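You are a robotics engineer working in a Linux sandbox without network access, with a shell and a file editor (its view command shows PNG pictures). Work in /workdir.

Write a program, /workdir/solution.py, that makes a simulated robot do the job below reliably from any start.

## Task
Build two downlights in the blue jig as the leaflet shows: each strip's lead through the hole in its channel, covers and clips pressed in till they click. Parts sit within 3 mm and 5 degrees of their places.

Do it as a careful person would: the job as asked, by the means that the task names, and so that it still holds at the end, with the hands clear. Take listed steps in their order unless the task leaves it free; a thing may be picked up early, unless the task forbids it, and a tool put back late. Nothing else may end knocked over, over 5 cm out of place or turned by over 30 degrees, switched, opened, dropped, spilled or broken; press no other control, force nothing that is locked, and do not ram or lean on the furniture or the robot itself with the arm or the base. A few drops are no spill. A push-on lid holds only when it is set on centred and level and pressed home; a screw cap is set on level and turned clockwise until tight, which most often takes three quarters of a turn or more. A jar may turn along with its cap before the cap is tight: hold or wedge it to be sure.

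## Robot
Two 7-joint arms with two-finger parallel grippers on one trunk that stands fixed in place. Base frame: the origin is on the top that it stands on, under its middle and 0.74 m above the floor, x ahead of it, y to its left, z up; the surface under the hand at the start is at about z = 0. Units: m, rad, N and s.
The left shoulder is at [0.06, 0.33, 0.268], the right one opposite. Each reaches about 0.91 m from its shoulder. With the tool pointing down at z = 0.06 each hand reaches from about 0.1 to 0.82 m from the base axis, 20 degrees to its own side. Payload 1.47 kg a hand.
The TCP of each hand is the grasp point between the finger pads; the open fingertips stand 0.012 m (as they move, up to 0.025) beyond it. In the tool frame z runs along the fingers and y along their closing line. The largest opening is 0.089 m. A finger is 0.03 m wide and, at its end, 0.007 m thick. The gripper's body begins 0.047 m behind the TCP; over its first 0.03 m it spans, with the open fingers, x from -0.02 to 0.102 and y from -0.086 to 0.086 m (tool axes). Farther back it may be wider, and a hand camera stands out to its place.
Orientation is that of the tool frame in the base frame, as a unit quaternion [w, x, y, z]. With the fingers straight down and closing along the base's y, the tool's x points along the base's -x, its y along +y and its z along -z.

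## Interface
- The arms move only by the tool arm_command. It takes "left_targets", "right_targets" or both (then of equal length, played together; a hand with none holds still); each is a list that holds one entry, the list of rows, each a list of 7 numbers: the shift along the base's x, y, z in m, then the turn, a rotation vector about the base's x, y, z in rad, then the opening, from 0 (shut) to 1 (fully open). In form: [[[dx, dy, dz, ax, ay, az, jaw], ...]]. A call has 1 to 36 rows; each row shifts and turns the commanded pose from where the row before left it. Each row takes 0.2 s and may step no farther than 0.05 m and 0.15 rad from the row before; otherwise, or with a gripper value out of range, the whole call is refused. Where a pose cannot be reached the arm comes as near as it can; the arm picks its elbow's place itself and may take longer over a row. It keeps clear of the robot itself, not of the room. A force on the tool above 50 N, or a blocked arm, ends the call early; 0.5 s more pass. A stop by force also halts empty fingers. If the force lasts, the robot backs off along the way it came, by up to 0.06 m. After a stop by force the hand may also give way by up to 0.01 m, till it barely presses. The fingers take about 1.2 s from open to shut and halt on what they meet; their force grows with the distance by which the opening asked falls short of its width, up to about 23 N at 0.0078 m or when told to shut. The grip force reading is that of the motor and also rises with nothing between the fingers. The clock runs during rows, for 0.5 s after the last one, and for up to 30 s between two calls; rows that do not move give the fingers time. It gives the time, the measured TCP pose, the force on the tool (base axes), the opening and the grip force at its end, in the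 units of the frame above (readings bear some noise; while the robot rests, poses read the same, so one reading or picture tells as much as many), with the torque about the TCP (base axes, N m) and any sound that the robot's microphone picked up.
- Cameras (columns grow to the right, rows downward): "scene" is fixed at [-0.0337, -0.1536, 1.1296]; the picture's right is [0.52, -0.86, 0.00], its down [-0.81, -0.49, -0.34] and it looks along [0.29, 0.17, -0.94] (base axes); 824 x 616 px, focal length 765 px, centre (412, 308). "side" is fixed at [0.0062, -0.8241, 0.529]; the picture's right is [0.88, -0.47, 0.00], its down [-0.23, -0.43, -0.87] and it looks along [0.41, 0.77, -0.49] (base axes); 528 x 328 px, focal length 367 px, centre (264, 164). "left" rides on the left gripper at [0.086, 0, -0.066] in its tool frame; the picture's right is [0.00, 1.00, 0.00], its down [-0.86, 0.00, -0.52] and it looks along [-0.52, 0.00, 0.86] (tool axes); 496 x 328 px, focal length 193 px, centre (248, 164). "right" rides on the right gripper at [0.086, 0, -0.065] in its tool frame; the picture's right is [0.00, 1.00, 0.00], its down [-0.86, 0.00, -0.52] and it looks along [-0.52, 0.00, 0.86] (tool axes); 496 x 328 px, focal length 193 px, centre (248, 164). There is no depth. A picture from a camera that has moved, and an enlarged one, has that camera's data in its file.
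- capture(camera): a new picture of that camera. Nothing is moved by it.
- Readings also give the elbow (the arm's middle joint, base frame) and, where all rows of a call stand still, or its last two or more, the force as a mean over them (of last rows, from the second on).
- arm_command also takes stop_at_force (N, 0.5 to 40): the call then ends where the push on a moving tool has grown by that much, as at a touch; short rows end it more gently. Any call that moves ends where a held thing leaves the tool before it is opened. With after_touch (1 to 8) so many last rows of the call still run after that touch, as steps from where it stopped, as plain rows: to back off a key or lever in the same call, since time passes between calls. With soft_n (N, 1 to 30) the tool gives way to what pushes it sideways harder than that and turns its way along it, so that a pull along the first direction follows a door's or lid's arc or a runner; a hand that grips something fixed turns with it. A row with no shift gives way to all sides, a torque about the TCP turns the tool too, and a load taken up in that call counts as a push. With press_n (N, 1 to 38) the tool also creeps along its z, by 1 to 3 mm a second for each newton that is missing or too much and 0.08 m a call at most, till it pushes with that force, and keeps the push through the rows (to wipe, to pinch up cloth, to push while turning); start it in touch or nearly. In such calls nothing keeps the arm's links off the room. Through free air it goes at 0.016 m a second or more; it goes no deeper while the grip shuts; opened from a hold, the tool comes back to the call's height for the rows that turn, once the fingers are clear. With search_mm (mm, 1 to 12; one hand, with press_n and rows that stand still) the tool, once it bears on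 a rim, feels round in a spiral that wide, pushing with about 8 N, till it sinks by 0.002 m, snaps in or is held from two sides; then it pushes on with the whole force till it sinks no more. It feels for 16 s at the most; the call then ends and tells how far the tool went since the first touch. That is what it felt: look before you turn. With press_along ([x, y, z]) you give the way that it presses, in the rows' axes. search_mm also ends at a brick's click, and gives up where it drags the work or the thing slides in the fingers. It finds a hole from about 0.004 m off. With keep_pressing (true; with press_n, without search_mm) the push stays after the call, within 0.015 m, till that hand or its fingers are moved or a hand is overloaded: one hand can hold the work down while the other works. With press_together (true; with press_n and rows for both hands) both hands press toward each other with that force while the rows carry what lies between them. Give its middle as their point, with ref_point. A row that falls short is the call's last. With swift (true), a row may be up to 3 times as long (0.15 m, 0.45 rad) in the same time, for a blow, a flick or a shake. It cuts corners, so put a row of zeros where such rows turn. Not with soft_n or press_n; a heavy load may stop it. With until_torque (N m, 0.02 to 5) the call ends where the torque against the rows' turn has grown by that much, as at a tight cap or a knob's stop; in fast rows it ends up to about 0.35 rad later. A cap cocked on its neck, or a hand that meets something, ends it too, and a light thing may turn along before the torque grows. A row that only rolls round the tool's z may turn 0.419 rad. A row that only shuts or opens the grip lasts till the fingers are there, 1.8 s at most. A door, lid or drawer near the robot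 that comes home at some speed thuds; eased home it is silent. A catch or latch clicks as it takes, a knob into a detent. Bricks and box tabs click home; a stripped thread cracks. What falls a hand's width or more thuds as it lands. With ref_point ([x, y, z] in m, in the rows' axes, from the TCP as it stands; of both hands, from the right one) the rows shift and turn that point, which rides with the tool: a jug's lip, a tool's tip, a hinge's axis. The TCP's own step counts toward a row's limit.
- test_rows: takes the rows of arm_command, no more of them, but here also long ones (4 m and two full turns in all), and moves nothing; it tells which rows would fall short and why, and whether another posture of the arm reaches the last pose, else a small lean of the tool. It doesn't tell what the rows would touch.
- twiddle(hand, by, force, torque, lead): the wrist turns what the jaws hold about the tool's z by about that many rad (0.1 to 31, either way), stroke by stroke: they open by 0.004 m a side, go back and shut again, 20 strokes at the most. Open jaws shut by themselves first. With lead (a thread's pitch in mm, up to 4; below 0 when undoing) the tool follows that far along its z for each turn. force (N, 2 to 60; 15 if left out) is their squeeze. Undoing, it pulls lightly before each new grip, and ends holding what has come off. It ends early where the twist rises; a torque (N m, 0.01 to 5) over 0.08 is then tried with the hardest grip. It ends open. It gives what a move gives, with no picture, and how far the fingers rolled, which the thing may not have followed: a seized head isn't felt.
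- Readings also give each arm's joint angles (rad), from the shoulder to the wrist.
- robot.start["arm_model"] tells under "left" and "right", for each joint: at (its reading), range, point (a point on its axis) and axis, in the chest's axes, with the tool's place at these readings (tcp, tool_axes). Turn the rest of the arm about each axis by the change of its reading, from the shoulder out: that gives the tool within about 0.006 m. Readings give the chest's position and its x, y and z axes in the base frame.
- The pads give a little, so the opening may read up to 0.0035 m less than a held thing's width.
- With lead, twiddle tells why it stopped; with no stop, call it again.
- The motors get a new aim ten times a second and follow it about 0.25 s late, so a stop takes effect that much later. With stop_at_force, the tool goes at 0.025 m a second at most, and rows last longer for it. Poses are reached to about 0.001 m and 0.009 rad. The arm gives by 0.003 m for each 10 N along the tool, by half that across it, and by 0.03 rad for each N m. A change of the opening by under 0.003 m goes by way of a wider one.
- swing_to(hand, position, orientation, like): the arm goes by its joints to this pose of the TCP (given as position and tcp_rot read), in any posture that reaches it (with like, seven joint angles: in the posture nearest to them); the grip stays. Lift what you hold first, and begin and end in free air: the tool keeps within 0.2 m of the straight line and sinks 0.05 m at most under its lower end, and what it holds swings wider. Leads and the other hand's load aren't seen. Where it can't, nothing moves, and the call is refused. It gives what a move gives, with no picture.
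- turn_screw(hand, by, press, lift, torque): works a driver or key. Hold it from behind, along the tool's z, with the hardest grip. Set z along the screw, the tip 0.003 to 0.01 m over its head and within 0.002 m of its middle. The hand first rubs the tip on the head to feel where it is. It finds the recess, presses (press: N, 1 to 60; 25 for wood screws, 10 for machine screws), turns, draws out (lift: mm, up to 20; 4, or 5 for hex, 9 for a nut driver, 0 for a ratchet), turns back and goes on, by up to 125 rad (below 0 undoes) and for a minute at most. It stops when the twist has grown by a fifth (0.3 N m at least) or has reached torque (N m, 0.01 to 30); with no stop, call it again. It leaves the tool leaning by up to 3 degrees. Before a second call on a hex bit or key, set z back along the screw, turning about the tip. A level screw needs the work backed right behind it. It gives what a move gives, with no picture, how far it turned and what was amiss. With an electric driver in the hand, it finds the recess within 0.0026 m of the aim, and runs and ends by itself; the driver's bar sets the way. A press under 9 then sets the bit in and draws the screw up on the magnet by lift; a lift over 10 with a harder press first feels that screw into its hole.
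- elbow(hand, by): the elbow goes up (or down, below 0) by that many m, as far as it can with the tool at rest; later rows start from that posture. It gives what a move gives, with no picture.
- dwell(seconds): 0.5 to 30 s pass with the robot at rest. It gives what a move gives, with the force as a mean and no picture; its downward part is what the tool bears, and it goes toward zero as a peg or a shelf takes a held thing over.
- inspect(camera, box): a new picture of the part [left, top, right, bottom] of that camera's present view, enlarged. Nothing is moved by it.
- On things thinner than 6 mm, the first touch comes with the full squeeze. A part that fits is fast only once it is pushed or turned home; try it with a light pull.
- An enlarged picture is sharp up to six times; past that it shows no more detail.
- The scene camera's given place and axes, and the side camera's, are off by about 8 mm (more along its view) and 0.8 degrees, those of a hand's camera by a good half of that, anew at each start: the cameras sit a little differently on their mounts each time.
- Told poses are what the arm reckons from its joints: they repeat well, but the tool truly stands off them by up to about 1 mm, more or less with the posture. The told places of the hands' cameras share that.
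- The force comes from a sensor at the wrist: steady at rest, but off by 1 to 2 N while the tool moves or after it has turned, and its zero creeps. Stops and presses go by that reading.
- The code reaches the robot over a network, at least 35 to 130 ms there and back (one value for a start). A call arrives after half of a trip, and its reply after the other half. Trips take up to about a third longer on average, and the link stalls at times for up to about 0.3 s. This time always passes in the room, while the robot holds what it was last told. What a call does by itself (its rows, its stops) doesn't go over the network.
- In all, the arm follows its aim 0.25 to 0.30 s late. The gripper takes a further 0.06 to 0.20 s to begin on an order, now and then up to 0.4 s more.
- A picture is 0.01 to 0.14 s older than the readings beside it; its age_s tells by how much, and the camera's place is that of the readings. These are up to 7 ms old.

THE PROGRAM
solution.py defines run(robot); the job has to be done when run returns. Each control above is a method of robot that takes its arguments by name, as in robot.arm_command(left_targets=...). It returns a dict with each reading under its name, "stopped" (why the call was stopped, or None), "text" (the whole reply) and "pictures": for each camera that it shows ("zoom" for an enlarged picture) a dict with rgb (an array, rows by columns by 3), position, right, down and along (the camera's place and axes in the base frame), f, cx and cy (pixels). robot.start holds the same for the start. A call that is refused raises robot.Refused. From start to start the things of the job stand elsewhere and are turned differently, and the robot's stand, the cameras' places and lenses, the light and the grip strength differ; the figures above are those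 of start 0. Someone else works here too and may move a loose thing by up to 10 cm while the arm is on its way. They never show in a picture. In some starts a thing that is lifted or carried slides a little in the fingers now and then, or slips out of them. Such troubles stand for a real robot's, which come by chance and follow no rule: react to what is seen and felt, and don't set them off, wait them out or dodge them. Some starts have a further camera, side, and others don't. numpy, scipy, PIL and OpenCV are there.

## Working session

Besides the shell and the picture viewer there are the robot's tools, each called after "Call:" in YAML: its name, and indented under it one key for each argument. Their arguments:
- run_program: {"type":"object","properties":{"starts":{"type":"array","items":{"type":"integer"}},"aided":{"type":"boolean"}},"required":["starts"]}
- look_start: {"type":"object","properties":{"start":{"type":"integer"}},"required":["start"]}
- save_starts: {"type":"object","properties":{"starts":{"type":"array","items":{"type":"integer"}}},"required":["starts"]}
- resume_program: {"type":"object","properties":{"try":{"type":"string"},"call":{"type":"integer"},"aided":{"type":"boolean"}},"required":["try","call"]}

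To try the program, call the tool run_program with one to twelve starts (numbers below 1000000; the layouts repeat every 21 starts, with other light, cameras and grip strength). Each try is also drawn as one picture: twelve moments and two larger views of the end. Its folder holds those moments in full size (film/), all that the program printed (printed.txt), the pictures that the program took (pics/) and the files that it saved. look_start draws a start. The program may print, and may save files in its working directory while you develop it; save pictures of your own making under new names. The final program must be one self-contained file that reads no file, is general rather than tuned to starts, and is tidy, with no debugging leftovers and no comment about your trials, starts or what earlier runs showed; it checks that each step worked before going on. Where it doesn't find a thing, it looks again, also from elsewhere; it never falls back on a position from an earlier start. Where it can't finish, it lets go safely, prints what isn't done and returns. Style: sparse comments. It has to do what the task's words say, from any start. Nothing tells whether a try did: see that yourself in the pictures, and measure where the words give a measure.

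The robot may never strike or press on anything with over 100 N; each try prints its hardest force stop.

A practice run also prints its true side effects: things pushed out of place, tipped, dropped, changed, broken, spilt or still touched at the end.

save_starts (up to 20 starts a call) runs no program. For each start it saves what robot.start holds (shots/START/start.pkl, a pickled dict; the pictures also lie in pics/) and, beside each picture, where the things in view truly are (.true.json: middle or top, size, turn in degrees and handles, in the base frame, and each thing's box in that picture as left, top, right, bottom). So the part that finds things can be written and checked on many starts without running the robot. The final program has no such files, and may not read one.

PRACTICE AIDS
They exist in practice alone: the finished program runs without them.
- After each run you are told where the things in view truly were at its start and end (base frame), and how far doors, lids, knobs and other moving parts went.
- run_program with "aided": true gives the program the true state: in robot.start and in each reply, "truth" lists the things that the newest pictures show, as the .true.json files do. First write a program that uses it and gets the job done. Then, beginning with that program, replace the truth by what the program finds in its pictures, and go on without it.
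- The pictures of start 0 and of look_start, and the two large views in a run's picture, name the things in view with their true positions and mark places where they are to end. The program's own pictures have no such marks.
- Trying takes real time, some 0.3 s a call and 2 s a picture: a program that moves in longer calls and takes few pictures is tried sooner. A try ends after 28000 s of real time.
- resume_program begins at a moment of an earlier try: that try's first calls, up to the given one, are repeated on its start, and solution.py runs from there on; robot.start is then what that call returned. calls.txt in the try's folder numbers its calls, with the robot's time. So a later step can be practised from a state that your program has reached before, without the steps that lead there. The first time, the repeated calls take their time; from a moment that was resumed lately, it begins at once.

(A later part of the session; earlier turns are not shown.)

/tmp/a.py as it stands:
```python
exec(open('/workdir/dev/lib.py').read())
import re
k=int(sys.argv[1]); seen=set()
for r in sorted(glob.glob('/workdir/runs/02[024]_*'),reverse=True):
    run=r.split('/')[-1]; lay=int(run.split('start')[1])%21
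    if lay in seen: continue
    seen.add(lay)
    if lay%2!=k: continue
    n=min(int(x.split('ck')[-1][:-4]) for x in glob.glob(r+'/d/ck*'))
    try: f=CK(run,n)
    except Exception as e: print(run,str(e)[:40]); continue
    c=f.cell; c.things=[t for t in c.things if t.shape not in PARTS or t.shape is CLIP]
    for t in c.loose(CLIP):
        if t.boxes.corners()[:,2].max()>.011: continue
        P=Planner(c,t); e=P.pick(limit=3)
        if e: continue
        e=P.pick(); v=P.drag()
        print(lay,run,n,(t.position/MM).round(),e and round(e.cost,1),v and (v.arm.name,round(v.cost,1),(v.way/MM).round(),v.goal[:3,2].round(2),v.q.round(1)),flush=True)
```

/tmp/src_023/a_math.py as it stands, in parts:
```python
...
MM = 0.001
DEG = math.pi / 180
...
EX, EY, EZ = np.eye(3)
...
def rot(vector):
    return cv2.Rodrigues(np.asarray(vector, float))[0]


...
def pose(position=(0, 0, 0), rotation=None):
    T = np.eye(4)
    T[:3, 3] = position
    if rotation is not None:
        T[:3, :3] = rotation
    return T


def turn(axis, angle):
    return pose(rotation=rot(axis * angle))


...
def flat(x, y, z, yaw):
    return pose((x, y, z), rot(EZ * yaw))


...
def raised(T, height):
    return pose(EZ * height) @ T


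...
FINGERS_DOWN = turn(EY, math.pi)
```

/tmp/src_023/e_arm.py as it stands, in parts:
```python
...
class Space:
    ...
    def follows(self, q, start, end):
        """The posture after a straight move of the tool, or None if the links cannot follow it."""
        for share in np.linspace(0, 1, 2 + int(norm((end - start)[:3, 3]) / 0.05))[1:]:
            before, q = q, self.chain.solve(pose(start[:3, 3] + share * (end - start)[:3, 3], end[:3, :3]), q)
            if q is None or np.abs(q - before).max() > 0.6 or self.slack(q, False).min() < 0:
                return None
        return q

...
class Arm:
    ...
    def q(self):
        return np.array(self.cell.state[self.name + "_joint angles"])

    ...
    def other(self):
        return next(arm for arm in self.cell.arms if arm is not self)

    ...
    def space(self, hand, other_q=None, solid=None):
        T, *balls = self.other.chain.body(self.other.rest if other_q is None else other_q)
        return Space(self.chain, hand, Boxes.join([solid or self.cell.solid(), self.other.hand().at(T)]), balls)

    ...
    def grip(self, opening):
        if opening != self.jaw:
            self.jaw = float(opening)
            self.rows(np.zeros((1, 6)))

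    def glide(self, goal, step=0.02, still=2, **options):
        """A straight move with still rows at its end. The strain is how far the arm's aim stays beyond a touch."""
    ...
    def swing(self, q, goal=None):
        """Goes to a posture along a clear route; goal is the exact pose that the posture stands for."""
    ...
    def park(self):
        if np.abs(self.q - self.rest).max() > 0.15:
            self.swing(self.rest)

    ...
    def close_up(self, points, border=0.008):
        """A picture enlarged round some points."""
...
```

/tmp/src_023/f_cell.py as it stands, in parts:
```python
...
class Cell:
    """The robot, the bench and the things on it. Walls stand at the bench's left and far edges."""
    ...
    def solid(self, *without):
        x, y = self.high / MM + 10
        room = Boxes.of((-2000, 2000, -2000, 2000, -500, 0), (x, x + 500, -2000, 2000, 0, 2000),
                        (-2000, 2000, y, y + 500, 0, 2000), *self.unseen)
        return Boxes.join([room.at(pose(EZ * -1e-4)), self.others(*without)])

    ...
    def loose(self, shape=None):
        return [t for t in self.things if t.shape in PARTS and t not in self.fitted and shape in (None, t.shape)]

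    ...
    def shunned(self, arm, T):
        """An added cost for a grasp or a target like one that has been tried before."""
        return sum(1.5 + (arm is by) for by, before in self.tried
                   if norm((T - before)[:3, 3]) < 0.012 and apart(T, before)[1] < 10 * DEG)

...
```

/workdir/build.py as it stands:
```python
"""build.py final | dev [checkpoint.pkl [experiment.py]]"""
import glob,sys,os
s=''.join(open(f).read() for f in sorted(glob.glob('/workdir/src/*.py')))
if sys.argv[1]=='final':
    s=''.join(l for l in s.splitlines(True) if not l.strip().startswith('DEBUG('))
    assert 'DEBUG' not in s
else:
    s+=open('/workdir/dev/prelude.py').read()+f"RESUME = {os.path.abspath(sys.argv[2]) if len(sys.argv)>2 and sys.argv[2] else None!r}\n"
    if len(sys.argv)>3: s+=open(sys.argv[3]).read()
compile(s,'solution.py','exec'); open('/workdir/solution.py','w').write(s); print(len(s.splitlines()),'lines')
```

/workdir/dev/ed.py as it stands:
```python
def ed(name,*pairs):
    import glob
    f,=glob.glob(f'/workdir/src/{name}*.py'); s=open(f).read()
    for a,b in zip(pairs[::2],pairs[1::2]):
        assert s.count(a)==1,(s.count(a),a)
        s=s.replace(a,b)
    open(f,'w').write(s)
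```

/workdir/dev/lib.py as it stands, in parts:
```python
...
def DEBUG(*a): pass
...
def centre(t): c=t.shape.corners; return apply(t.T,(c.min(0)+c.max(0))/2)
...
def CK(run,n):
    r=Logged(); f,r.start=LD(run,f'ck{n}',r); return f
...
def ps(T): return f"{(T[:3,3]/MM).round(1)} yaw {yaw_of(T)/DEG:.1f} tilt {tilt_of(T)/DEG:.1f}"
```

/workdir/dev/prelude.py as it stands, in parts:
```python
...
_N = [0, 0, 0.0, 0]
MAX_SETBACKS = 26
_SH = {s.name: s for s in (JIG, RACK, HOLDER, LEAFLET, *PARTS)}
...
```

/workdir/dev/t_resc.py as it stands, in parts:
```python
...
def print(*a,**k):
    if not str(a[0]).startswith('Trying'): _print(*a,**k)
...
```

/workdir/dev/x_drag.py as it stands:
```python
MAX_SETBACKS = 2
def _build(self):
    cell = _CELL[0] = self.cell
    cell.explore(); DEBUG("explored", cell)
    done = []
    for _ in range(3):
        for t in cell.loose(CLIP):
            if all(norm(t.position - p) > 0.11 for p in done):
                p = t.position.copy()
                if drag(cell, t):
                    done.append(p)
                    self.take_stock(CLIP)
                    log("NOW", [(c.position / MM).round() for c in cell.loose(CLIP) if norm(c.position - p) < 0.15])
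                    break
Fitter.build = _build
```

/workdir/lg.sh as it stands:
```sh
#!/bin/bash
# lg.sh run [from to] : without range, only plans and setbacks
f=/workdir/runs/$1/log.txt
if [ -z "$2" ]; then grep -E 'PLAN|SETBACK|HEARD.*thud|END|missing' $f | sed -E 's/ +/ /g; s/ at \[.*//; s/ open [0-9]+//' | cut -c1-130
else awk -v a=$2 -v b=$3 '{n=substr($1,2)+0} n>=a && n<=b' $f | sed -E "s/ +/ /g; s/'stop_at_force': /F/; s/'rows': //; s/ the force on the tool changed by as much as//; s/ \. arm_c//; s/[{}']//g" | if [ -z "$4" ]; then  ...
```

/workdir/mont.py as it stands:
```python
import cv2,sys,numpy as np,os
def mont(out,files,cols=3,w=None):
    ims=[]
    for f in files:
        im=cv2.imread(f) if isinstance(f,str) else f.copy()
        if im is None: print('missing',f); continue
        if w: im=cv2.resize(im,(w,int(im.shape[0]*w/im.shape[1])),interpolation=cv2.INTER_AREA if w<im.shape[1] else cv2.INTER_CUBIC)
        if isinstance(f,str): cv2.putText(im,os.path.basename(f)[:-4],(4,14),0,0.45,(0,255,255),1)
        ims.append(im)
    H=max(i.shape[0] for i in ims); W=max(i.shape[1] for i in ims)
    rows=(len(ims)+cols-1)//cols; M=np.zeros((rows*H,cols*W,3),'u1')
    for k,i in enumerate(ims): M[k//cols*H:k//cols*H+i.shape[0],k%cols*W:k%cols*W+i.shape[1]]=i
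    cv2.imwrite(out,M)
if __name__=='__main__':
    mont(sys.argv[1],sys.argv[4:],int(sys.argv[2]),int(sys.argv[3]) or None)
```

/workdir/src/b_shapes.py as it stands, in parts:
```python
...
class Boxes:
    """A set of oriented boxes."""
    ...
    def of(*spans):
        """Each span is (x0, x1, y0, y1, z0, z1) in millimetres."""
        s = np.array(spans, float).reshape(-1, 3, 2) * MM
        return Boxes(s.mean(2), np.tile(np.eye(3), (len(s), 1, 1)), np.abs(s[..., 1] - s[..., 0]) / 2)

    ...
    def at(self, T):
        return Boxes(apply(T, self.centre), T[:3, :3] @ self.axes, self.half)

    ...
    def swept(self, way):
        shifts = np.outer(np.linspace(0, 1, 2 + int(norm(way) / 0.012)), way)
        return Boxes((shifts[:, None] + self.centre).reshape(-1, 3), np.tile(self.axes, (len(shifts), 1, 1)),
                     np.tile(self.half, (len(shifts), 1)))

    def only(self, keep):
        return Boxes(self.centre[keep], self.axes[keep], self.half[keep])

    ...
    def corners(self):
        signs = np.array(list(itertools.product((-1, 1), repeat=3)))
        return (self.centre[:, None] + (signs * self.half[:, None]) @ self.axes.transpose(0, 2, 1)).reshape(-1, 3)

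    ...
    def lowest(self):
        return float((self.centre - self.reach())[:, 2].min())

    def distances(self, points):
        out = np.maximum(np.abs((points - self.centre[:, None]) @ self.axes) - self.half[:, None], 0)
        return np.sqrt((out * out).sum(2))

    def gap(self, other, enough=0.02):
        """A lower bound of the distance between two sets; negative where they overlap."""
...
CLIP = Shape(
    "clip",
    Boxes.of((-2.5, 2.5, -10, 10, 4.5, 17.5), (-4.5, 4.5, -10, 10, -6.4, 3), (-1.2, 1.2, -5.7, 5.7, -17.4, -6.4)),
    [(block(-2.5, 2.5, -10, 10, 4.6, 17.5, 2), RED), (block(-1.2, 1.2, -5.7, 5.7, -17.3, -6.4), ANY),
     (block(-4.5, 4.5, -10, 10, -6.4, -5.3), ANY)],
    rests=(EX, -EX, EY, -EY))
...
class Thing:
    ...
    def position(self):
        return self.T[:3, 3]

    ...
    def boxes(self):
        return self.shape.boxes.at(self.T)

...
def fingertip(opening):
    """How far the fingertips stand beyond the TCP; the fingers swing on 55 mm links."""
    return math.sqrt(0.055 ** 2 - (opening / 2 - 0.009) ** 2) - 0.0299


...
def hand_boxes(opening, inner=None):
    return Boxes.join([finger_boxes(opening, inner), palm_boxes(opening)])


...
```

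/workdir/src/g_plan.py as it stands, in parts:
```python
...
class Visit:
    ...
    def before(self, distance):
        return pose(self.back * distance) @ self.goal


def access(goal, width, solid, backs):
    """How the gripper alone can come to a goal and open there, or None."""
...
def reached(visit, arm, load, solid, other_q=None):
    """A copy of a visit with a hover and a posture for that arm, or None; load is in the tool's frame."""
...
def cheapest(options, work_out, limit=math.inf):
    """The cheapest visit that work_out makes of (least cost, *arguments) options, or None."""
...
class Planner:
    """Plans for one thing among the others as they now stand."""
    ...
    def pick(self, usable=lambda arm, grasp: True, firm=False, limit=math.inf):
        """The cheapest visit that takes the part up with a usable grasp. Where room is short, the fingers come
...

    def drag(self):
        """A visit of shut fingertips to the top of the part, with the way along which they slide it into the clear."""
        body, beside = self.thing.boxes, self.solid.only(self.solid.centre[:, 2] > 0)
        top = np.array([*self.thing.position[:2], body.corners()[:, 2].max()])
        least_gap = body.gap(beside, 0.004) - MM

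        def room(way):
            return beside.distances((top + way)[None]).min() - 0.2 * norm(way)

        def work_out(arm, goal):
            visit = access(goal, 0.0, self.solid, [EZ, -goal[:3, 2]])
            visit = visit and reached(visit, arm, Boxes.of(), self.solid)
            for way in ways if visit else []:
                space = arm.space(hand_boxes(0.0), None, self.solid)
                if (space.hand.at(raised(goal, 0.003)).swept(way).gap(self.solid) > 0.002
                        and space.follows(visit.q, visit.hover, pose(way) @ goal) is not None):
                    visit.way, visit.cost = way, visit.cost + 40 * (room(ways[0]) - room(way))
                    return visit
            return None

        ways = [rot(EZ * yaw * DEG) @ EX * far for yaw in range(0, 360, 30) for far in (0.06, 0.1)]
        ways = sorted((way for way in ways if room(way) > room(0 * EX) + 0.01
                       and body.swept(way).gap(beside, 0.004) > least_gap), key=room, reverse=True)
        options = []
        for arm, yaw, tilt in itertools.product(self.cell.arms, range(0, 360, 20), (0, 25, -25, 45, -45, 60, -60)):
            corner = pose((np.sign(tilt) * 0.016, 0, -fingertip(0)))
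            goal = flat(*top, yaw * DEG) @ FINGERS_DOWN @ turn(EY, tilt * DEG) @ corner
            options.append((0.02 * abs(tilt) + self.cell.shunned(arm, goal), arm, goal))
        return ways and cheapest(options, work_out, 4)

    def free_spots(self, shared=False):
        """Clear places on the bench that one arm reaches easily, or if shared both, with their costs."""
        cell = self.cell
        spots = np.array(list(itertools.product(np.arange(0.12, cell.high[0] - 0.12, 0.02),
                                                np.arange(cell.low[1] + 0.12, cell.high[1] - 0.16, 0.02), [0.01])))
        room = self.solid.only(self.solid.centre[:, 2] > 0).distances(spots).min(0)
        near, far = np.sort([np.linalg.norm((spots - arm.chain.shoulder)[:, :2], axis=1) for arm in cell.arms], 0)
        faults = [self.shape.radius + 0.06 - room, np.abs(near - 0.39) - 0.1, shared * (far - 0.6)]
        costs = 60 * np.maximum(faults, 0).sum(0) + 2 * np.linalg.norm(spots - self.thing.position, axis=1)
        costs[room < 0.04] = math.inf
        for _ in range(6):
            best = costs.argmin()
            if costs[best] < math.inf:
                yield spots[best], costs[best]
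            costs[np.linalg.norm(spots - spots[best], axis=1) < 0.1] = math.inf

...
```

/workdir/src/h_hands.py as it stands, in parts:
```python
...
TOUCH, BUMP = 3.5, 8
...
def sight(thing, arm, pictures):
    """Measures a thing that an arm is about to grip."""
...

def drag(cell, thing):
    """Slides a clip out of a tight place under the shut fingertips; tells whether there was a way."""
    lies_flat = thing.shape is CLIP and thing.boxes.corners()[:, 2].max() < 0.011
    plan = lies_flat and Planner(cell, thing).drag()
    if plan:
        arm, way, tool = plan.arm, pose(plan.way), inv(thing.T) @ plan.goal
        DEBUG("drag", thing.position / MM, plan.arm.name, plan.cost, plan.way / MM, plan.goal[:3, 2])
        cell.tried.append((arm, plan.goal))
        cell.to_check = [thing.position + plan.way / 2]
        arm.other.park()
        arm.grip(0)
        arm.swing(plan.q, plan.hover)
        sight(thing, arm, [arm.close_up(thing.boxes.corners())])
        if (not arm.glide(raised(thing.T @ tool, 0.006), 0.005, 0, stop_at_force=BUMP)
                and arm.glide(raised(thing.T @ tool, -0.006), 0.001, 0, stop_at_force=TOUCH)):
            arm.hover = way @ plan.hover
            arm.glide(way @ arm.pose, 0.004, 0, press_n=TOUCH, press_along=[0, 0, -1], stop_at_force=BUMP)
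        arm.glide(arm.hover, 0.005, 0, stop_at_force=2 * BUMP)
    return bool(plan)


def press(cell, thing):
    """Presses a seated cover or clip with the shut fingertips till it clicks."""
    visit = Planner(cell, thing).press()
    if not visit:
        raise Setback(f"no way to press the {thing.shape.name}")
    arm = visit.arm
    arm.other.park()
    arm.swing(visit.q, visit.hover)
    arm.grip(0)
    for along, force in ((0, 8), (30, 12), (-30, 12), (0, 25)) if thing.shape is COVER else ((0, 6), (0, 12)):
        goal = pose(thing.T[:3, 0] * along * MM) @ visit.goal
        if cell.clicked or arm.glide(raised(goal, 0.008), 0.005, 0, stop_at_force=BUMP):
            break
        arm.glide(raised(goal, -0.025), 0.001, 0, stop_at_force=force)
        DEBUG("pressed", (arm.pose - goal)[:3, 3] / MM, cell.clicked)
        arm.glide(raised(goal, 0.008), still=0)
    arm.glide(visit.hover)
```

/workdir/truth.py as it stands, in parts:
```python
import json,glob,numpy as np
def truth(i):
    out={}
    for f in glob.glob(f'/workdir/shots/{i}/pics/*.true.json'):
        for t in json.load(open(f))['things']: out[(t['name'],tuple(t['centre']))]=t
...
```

```bash
cd /workdir && cat > /tmp/e.py <<'E'
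import re
exec(open('/workdir/dev/ed.py').read())
s=open('/workdir/src/g_plan.py').read(); a=s.index('    def drag(self):'); b=s.index('    def free_spots(')
s=s[:a]+'''    def shove(self):
        """A visit of shut fingertips to the bench beside the part, with the way along which they push it clear."""
        body, place, hand = self.thing.boxes, self.thing.position, hand_boxes(0.0)
        beside = self.solid.only(self.solid.centre[:, 2] > 0)

        def work_out(arm, goal, way):
            if hand.at(goal).gap(body) < 0.003 or hand.at(goal).swept(way).gap(beside) < 0.003:
                return None
            visit = access(goal, 0.0, self.cell.solid(), [EZ, -goal[:3, 2]])
            visit = visit and reached(visit, arm, Boxes.of(), self.solid)
            if not visit or arm.space(hand).follows(visit.q, visit.hover, pose(way) @ goal) is None:
                return None
            visit.way = way
            return visit

        options = []
        for heading, far in itertools.product(range(0, 360, 30), (0.05, 0.09)):
            ahead = rot(EZ * heading * DEG) @ EX
            room, later = beside.distances(np.array([place, place + far * ahead])).min(0)
            if later < room + 0.4 * far or body.swept(far * ahead).gap(beside, 0.004) < body.gap(beside, 0.004) - MM:
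                continue
            for arm, yaw, tilt, behind in itertools.product(self.cell.arms, (90, -90, 0, 180), (0, 25, -25),
                                                            (0.024, 0.032, 0.04)):
                tip = flat(*(place - behind * ahead)[:2], 1.5 * MM, (heading + yaw) * DEG) @ FINGERS_DOWN
                goal = tip @ turn(EY, tilt * DEG) @ pose((np.sign(tilt) * 0.016, 0, -fingertip(0)))
                cost = 20 * max(0.12 - later, 0) + 0.02 * abs(tilt) + (yaw % 180 == 0) + self.cell.shunned(arm, goal)
                options.append((cost, arm, goal, (far + 0.01) * ahead))
        return cheapest(options, work_out, 5)

'''+s[b:]
open('/workdir/src/g_plan.py','w').write(s)
s=open('/workdir/src/h_hands.py').read(); a=s.index('def drag('); b=s.index('def press(')
s=s[:a]+'''def shove(cell, thing):
    """Pushes a clip along the bench out of a tight place; tells whether there was a way."""
    visit = thing.shape is CLIP and thing.boxes.lowest() < 0.002 and Planner(cell, thing).shove()
    if visit:
        arm, way = visit.arm, pose(visit.way)
        DEBUG("shove", thing.position / MM, arm.name, visit.cost, visit.way / MM, visit.goal[:3, 2], visit.goal[:3, 1])
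        cell.tried.append((arm, visit.goal))
        cell.to_check = [thing.position + visit.way / 2]
        arm.other.park()
        arm.grip(0)
        arm.swing(visit.q, visit.hover)
        sight(thing, arm, [arm.close_up(thing.boxes.corners())])
        if not (arm.glide(visit.before(0.02), 0.005, 0, stop_at_force=BUMP)
                or arm.glide(visit.goal, 0.003, 0, stop_at_force=TOUCH)):
            arm.glide(way @ visit.goal, 0.004, 0, stop_at_force=TOUCH)
        arm.glide(pose(visit.back * 0.02) @ arm.pose, 0.005, 0, stop_at_force=BUMP)
    return bool(visit)


'''+s[b:]
open('/workdir/src/h_hands.py','w').write(s)
ed('i_','drag(cell, thing)','shove(cell, thing)')
E
python3 /tmp/e.py; sed -i 's/if drag(/if shove(/' dev/x_drag.py; sed -i 's/P.drag()/P.shove()/' /tmp/a.py; cat > /tmp/b.py <<'E'
exec(open('/workdir/dev/lib.py').read())
for run,n in (('024_start135',854),('024_start126',970),('024_start126',1052)):
    f=CK(run,n); c=f.cell; c.stand.shape=Cell(c.robot).stand.shape
    for t in c.loose(CLIP):
        t0=time.time(); v=Planner(c,t).shove(); e=Planner(c,t).pick()
        print(run,n,ps(t.T),e and e.cost,v and (v.arm.name,round(v.cost,1),v.way/MM,v.goal[:3,2].round(2),v.goal[:3,1].round(2),v.q.round(2)),round(time.time()-t0))
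E
(python3 /tmp/b.py; timeout 500 python3 /tmp/a.py 0 & timeout 500 python3 /tmp/a.py 1; wait) 2>&1 | tail -30 | sed -E 's/array//g; s/ +/ /g' | cut -c1-220
```

```text
024_start135 854 [128.8 386. 4.5] yaw 55.6 tilt 90.0 4.878954077349436 None 4
024_start126 970 [110. -14.5 4.5] yaw -89.1 tilt 90.0 7.049234045864537 None 2
024_start126 1052 [ 46.8 -43. 4.5] yaw 40.0 tilt 90.0 9.83165622321316 None 3
12 024_start159 138 [228. -90. 4.] 3.2 None
19 024_start145 127 [ 432. -131. 4.] 6.6 None
12 024_start159 138 [609. 160. 4.] 6.3 None
17 024_start143 126 [92. 2. 4.] 6.2 None
16 024_start142 121 [434. -12. 4.] 5.9 None
8 020_start92 124 [648. 217. 5.] 7.4 None
13 022_start118 134 [514. 228. 4.] 4.5 None
3 020_start87 143 [437. 188. 4.] 5.3 None
1 020_start85 157 [518. 227. 4.] 3.2 None
```

```bash
cd /workdir && cat > /tmp/b2.py <<'E'
exec(open('/workdir/dev/lib.py').read())
import collections
f=CK('024_start126',970); c=f.cell; c.stand.shape=Cell(c.robot).stand.shape; t,=c.loose(CLIP); P=Planner(c,t)
def cheapest(options,work_out,limit):
    print(len(options)); C=collections.Counter(); hand=hand_boxes(0.); beside=P.solid.only(P.solid.centre[:,2]>0)
    for cost,arm,goal,way in options:
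        if hand.at(goal).gap(t.boxes)<.003: C['body']+=1; continue
        if hand.at(goal).swept(way).gap(beside)<.003: C['swept',tuple((way/MM).round()),hand.at(goal).gap(beside)>.003]+=1; continue
        v=access(goal,0.,c.solid(),[EZ,-goal[:3,2]])
        if not v: C['access']+=1; continue
        v=reached(v,arm,Boxes.of(),P.solid)
        if not v: C['reached']+=1; continue
        C['ok',round(cost+v.cost)]+=1
    print(C)
P.shove()
E
python3 /tmp/b2.py 2>&1 | tail | cut -c1-900
```

```text
72
Counter({('swept', (-0.0, -100.0, 0.0), False): 40, 'body': 32})
```

```bash
cd /workdir && cat > /tmp/e.py <<'E'
import re
exec(open('/workdir/dev/ed.py').read())
s=open('/workdir/src/g_plan.py').read(); a=s.index('    def shove(self):'); b=s.index('    def free_spots(')
s=s[:a]+'''    def drag(self):
        """A visit of shut fingertips to the top of the part, with a way along which they draw it toward the clear."""
        body, beside = self.thing.boxes, self.solid.only(self.solid.centre[:, 2] > 0)
        top = np.array([*self.thing.position[:2], body.corners()[:, 2].max()])

        def room(way):
            return beside.distances((top + way)[None]).min()

        def work_out(arm, goal, way):
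            space = arm.space(hand_boxes(0.0), None, self.solid)
            visit = access(goal, 0.0, self.solid, [EZ, -goal[:3, 2]])
            if visit and space.hand.at(goal).swept(way).gap(beside) > 0.003:
                visit.way = way
                visit = reached(visit, arm, Boxes.of(), self.solid)
                if visit and space.follows(visit.q, visit.hover, pose(way) @ goal) is not None:
                    return visit
            return None

        ways = [rot(EZ * heading * DEG) @ EX * 0.045 for heading in range(0, 360, 20)]
        ways = [way for way in sorted(ways, key=room)[-3:] if room(way) > room(0) + 0.01
                and body.swept(way).gap(beside, 0.004) > body.gap(beside, 0.004) - MM]
        options = []
        for way, arm, yaw, tilt in itertools.product(ways, self.cell.arms, range(0, 360, 20), (0, 25, -25, 45, 60)):
            corner = pose((np.sign(tilt) * 0.016, 0, -fingertip(0)))
            goal = flat(*(top - 0.1 * way), yaw * DEG) @ FINGERS_DOWN @ turn(EY, tilt * DEG) @ corner
            cost = 40 * (room(ways[-1]) - room(way)) + 0.02 * abs(tilt) + self.cell.shunned(arm, goal)
            options.append((cost, arm, goal, way))
        return cheapest(options, work_out, 3)

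'''+s[b:]
open('/workdir/src/g_plan.py','w').write(s)
s=open('/workdir/src/h_hands.py').read(); a=s.index('def shove('); b=s.index('def press(')
s=s[:a]+'''def drag(cell, thing):
    """Strokes a clip that lies flat in a tight place a little way out of it; tells whether there was a way."""
    visit = thing.shape is CLIP and thing.boxes.corners()[:, 2].max() < 0.011 and Planner(cell, thing).drag()
    if visit:
        arm = visit.arm
        DEBUG("drag", thing.position / MM, arm.name, visit.cost, visit.way / MM, visit.goal[:3, 2])
        cell.tried.append((arm, visit.goal))
        cell.to_check = [thing.position]
        arm.other.park()
        arm.grip(0)
        arm.swing(visit.q, visit.hover)
        sight(thing, arm, [arm.close_up(thing.boxes.corners())])
        if (not arm.glide(raised(visit.goal, 0.006), 0.005, 0, stop_at_force=BUMP)
                and arm.glide(raised(visit.goal, -0.008), 0.001, 0, stop_at_force=TOUCH)):
            arm.glide(pose(visit.way) @ arm.pose, 0.004, 0, press_n=TOUCH, press_along=[0, 0, -1], stop_at_force=12)
        arm.glide(pose(visit.back * 0.02) @ arm.pose, 0.005, 0, stop_at_force=2 * BUMP)
    return bool(visit)


'''+s[b:]
open('/workdir/src/h_hands.py','w').write(s)
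ed('i_','shove(cell, thing)','drag(cell, thing)')
E
python3 /tmp/e.py; sed -i 's/if shove(/if drag(/' dev/x_drag.py; sed -i 's/P.shove()/P.drag()/' /tmp/a.py;  sed -i 's/.shove()/.drag()/' /tmp/b.py
(python3 /tmp/b.py; timeout 500 python3 /tmp/a.py 0 & timeout 500 python3 /tmp/a.py 1; wait) 2>&1 | tail -30 | sed -E 's/array//g; s/ +/ /g' | cut -c1-220
```

```text
024_start135 854 [128.8 386. 4.5] yaw 55.6 tilt 90.0 4.878954077349436 None 4
024_start126 970 [110. -14.5 4.5] yaw -89.1 tilt 90.0 7.049234045864537 ('left', 1.2, ([ 7.8142, -44.3163, 0. ]), ([-0.4 , 0.14, -0.91]), ([-0.34, -0.94, 0. ]), ([ 1.15, 0.02, -0.01, 2.3 , 0.34, 1.16, 0.61])) 3
024_start126 1052 [ 46.8 -43. 4.5] yaw 40.0 tilt 90.0 9.83165622321316 None 2
19 024_start145 127 [ 432. -131. 4.] 6.6 None
12 024_start159 138 [228. -90. 4.] 3.2 ('right', 0.5, ([-45., 0., 0.]), ([-0.4 , -0.14, -0.91]), ([ 0.8, -0.2, -0. , 2.5, 0.2, 1.3, 0.4]))
12 024_start159 138 [609. 160. 4.] 6.3 ('left', 0.7, ([23., 39., 0.]), ([-0.07, -0.42, -0.91]), ([0.1, 0.5, 0. , 1.7, 0.5, 1. , 1.2]))
17 024_start143 126 [92. 2. 4.] 6.2 None
16 024_start142 121 [434. -12. 4.] 5.9 None
8 020_start92 124 [648. 217. 5.] 7.4 None
13 022_start118 134 [514. 228. 4.] 4.5 None
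3 020_start87 143 [437. 188. 4.] 5.3 None
1 020_start85 157 [518. 227. 4.] 3.2 None
```

```bash
cd /workdir && for s in 145 131; do grep -B9 -E "SETBACK the (left arm|fingers)" runs/024_start$s/log.txt | sed -E "s/ +/ /g; s/'stop_at_force': /F/; s/'rows': //" | cut -c1-175; echo; done; grep -E -A1 "PLAN strip" runs/024_start131/log.txt | grep PLAN | cut -c1-150; ./lg.sh 024_start141 | head -8
```

```text
[617 861s] . arm_c r {F3.5, '21 [ 0.5 -0.4 -20.6] jaw 0.0'} [ 433.9 -194.3 74.8] F [0.3 0. 0.1] w 20.0 STOP row 18 the force on the tool changed by as much as 
[617 861s] HEARD ['heard: snap'] snap
[617 861s] touch [0.3 0.3 0.4] True
[618 862s] . arm_c r {'1 [0. 0. 0.] jaw 34.0'} [ 434. -194.4 75.9] F [0. 0.1 0.1] w 34.4 
[619 864s] . arm_c r {F8, '4 [-0.4 -0.2 18.5] jaw 34.0'} [ 432.9 -194.2 93.7] F [0. 0. 0.1] w 34.4 
[620 865s] . arm_c r {'5 [ 0.9 -1.6 57.1] jaw 34.0'} [ 434.2 -196.1 150.5] F [-0.2 -0.1 -0.2] w 34.4 q=0.26,0.22,0.01,1.98,0.13,1.41,0.23
[621 865s] placed #152 clip bel 0.97 sup 0.90 n 86 d=[-0.3 0.1 0. ] r=[ 0. -0. 0.4] [ 410.7 -194.4 56.2] yaw 0.5 tilt 0.1
[621 865s] PLAN clip [191.5 -78.6 4.5] yaw 165.5 tilt 90.0 left cost 1.6 width 20 open 34 tooltilt 62 at [-22.7 0. 18.6]
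[622 871s] . swing r [ 271.6 -541.2 360.6] F [-0.1 0.4 -0.1] w 34.4 q=-0.76,-0.60,-0.02,2.20,-0.01,1.54,0.01
[623 872s] SETBACK the left arm found no way

[296 380s] load #58 strip bel 0.97 sup 0.92 n 23 tool d=[-15.8 -0.1 -5. ] r=[-0. 14.2 -0. ] 
[297 382s] . swing l [261.9 55.3 245.8] F [-0.2 0.2 -0.1] w 1.9 q=1.10,-0.69,-0.58,2.73,0.64,0.91,-2.75
[299 385s] . arm_c l {'6 [-17.2 -42.6 -39. ] jaw 0.0'} [245. 12.5 207.1] F [-0.5 0.2 -0.1] w 1.9 q=1.27,-0.56,-0.58,2.76,0.84,0.72,-2.85
[300 389s] . swing r [323.2 -55.3 221. ] F [ 0.7 -0.2 0.2] w 88.8 q=1.10,-0.39,-0.68,2.56,0.78,0.99,-2.74
[302 392s] . arm_c r {'1 [0. 0. 0.] jaw 29.0'} [322.6 -56.3 220.9] F [0.3 0.2 0.2] w 28.8 
[303 392s] take #59 strip bel 0.23 sup 0.20 n 125 d=[0.1 0.1 0.2] r=[-0. -0. -0.] [300.2 -0.2 169.8] yaw -11.9 tilt 50.0
[304 396s] . arm_c r {F8, '11 [-11.7 29.6 -27.3] jaw 29.0'} [310.9 -26.3 193.7] F [0.2 0.1 0.1] w 28.8 
[305 396s] take #60 strip bel 0.18 sup 0.20 n 122 d=[0. 0.1 0.1] r=[-0. -0. -0.] [300.2 -0.2 169.8] yaw -11.9 tilt 50.0
[306 398s] . arm_c r {F3.5, '6 [ -5.2 12.5 -11.8] jaw 29.0'} [306.7 -16. 184.4] F [ 0. -0.5 0.2] w 28.8 STOP row 6 ( the force on the tool changed by as much as 
[306 398s] SETBACK the fingers did not get to the strip

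[121 101s] PLAN strip [328.4 279.5  49.6] yaw 19.3 tilt 0.0 left cost 0.1 width 15 open 29 tooltilt 0 at [ 0.   0.  19.1]
[215 270s] PLAN strip [520.3 601.9  39.6] yaw 31.1 tilt 0.0 left cost 0.0 width 15 open 29 tooltilt 0 at [ 0.   0.  19.1]
[239 303s] PLAN strip [491.5 424.4  53.6] yaw 6.6 tilt 0.0 left cost 0.0 width 15 open 29 tooltilt 0 at [ 0.   0.  19.1]
[262 333s] PLAN strip [479.3 519.7  53. ] yaw 6.8 tilt 0.2 left cost 0.0 width 15 open 29 tooltilt 0 at [ 0.   0.  19.1]
[285 363s] PLAN strip [519.5 388.6  16. ] yaw 97.9 tilt 82.0 left cost 3.6 width 2 open 16 tooltilt 8 at [-50.   21.5  -0.8]
[340 446s] PLAN strip [183.5 562.8   8. ] yaw 120.3 tilt 82.0 left cost 2.3 width 2 open 16 tooltilt 8 at [ 24.  -21.5  -0.8]
[119 102s] bench [ -40. -488.] [732. 724.] [array([-2.7, 2.1, 5.8]), array([2. , 3.9, 3.9])] missing []
[119 102s] PLAN strip [299.5 186.4 49.6] yaw 19.9 tilt 0.0 right cost 0.1 width 15 tooltilt 0
[144 150s] PLAN strip [418.4 159.9 16.2] yaw 59.3 tilt 68.7 left cost 4.6 width 2 tooltilt 25
[183 220s] PLAN clip [391.1 -21.8 8.4] yaw -103.2 tilt 76.0 right cost 8.4 width 35 tooltilt 16
[192 240s] SETBACK the fingers did not shut on the clip
[221 262s] PLAN housing [311.1 391.2 0. ] yaw 13.5 tilt 0.0 left cost 0.0 width 20 tooltilt 0
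[247 300s] PLAN housing [243.4 601.4 0. ] yaw 71.4 tilt 0.0 left cost 0.3 width 20 tooltilt 0
[270 338s] PLAN strip [320.3 -67.3 39.6] yaw 44.7 tilt 0.0 right cost 0.0 width 15 tooltilt 0
```

```bash
cd /workdir && sed -i 's/^MAX_SETBACKS = 26/MAX_SETBACKS = 18/' dev/prelude.py && python3 build.py dev && rm -rf /tmp/src_028 && cp -r src /tmp/src_028
```

```text
2570 lines
```

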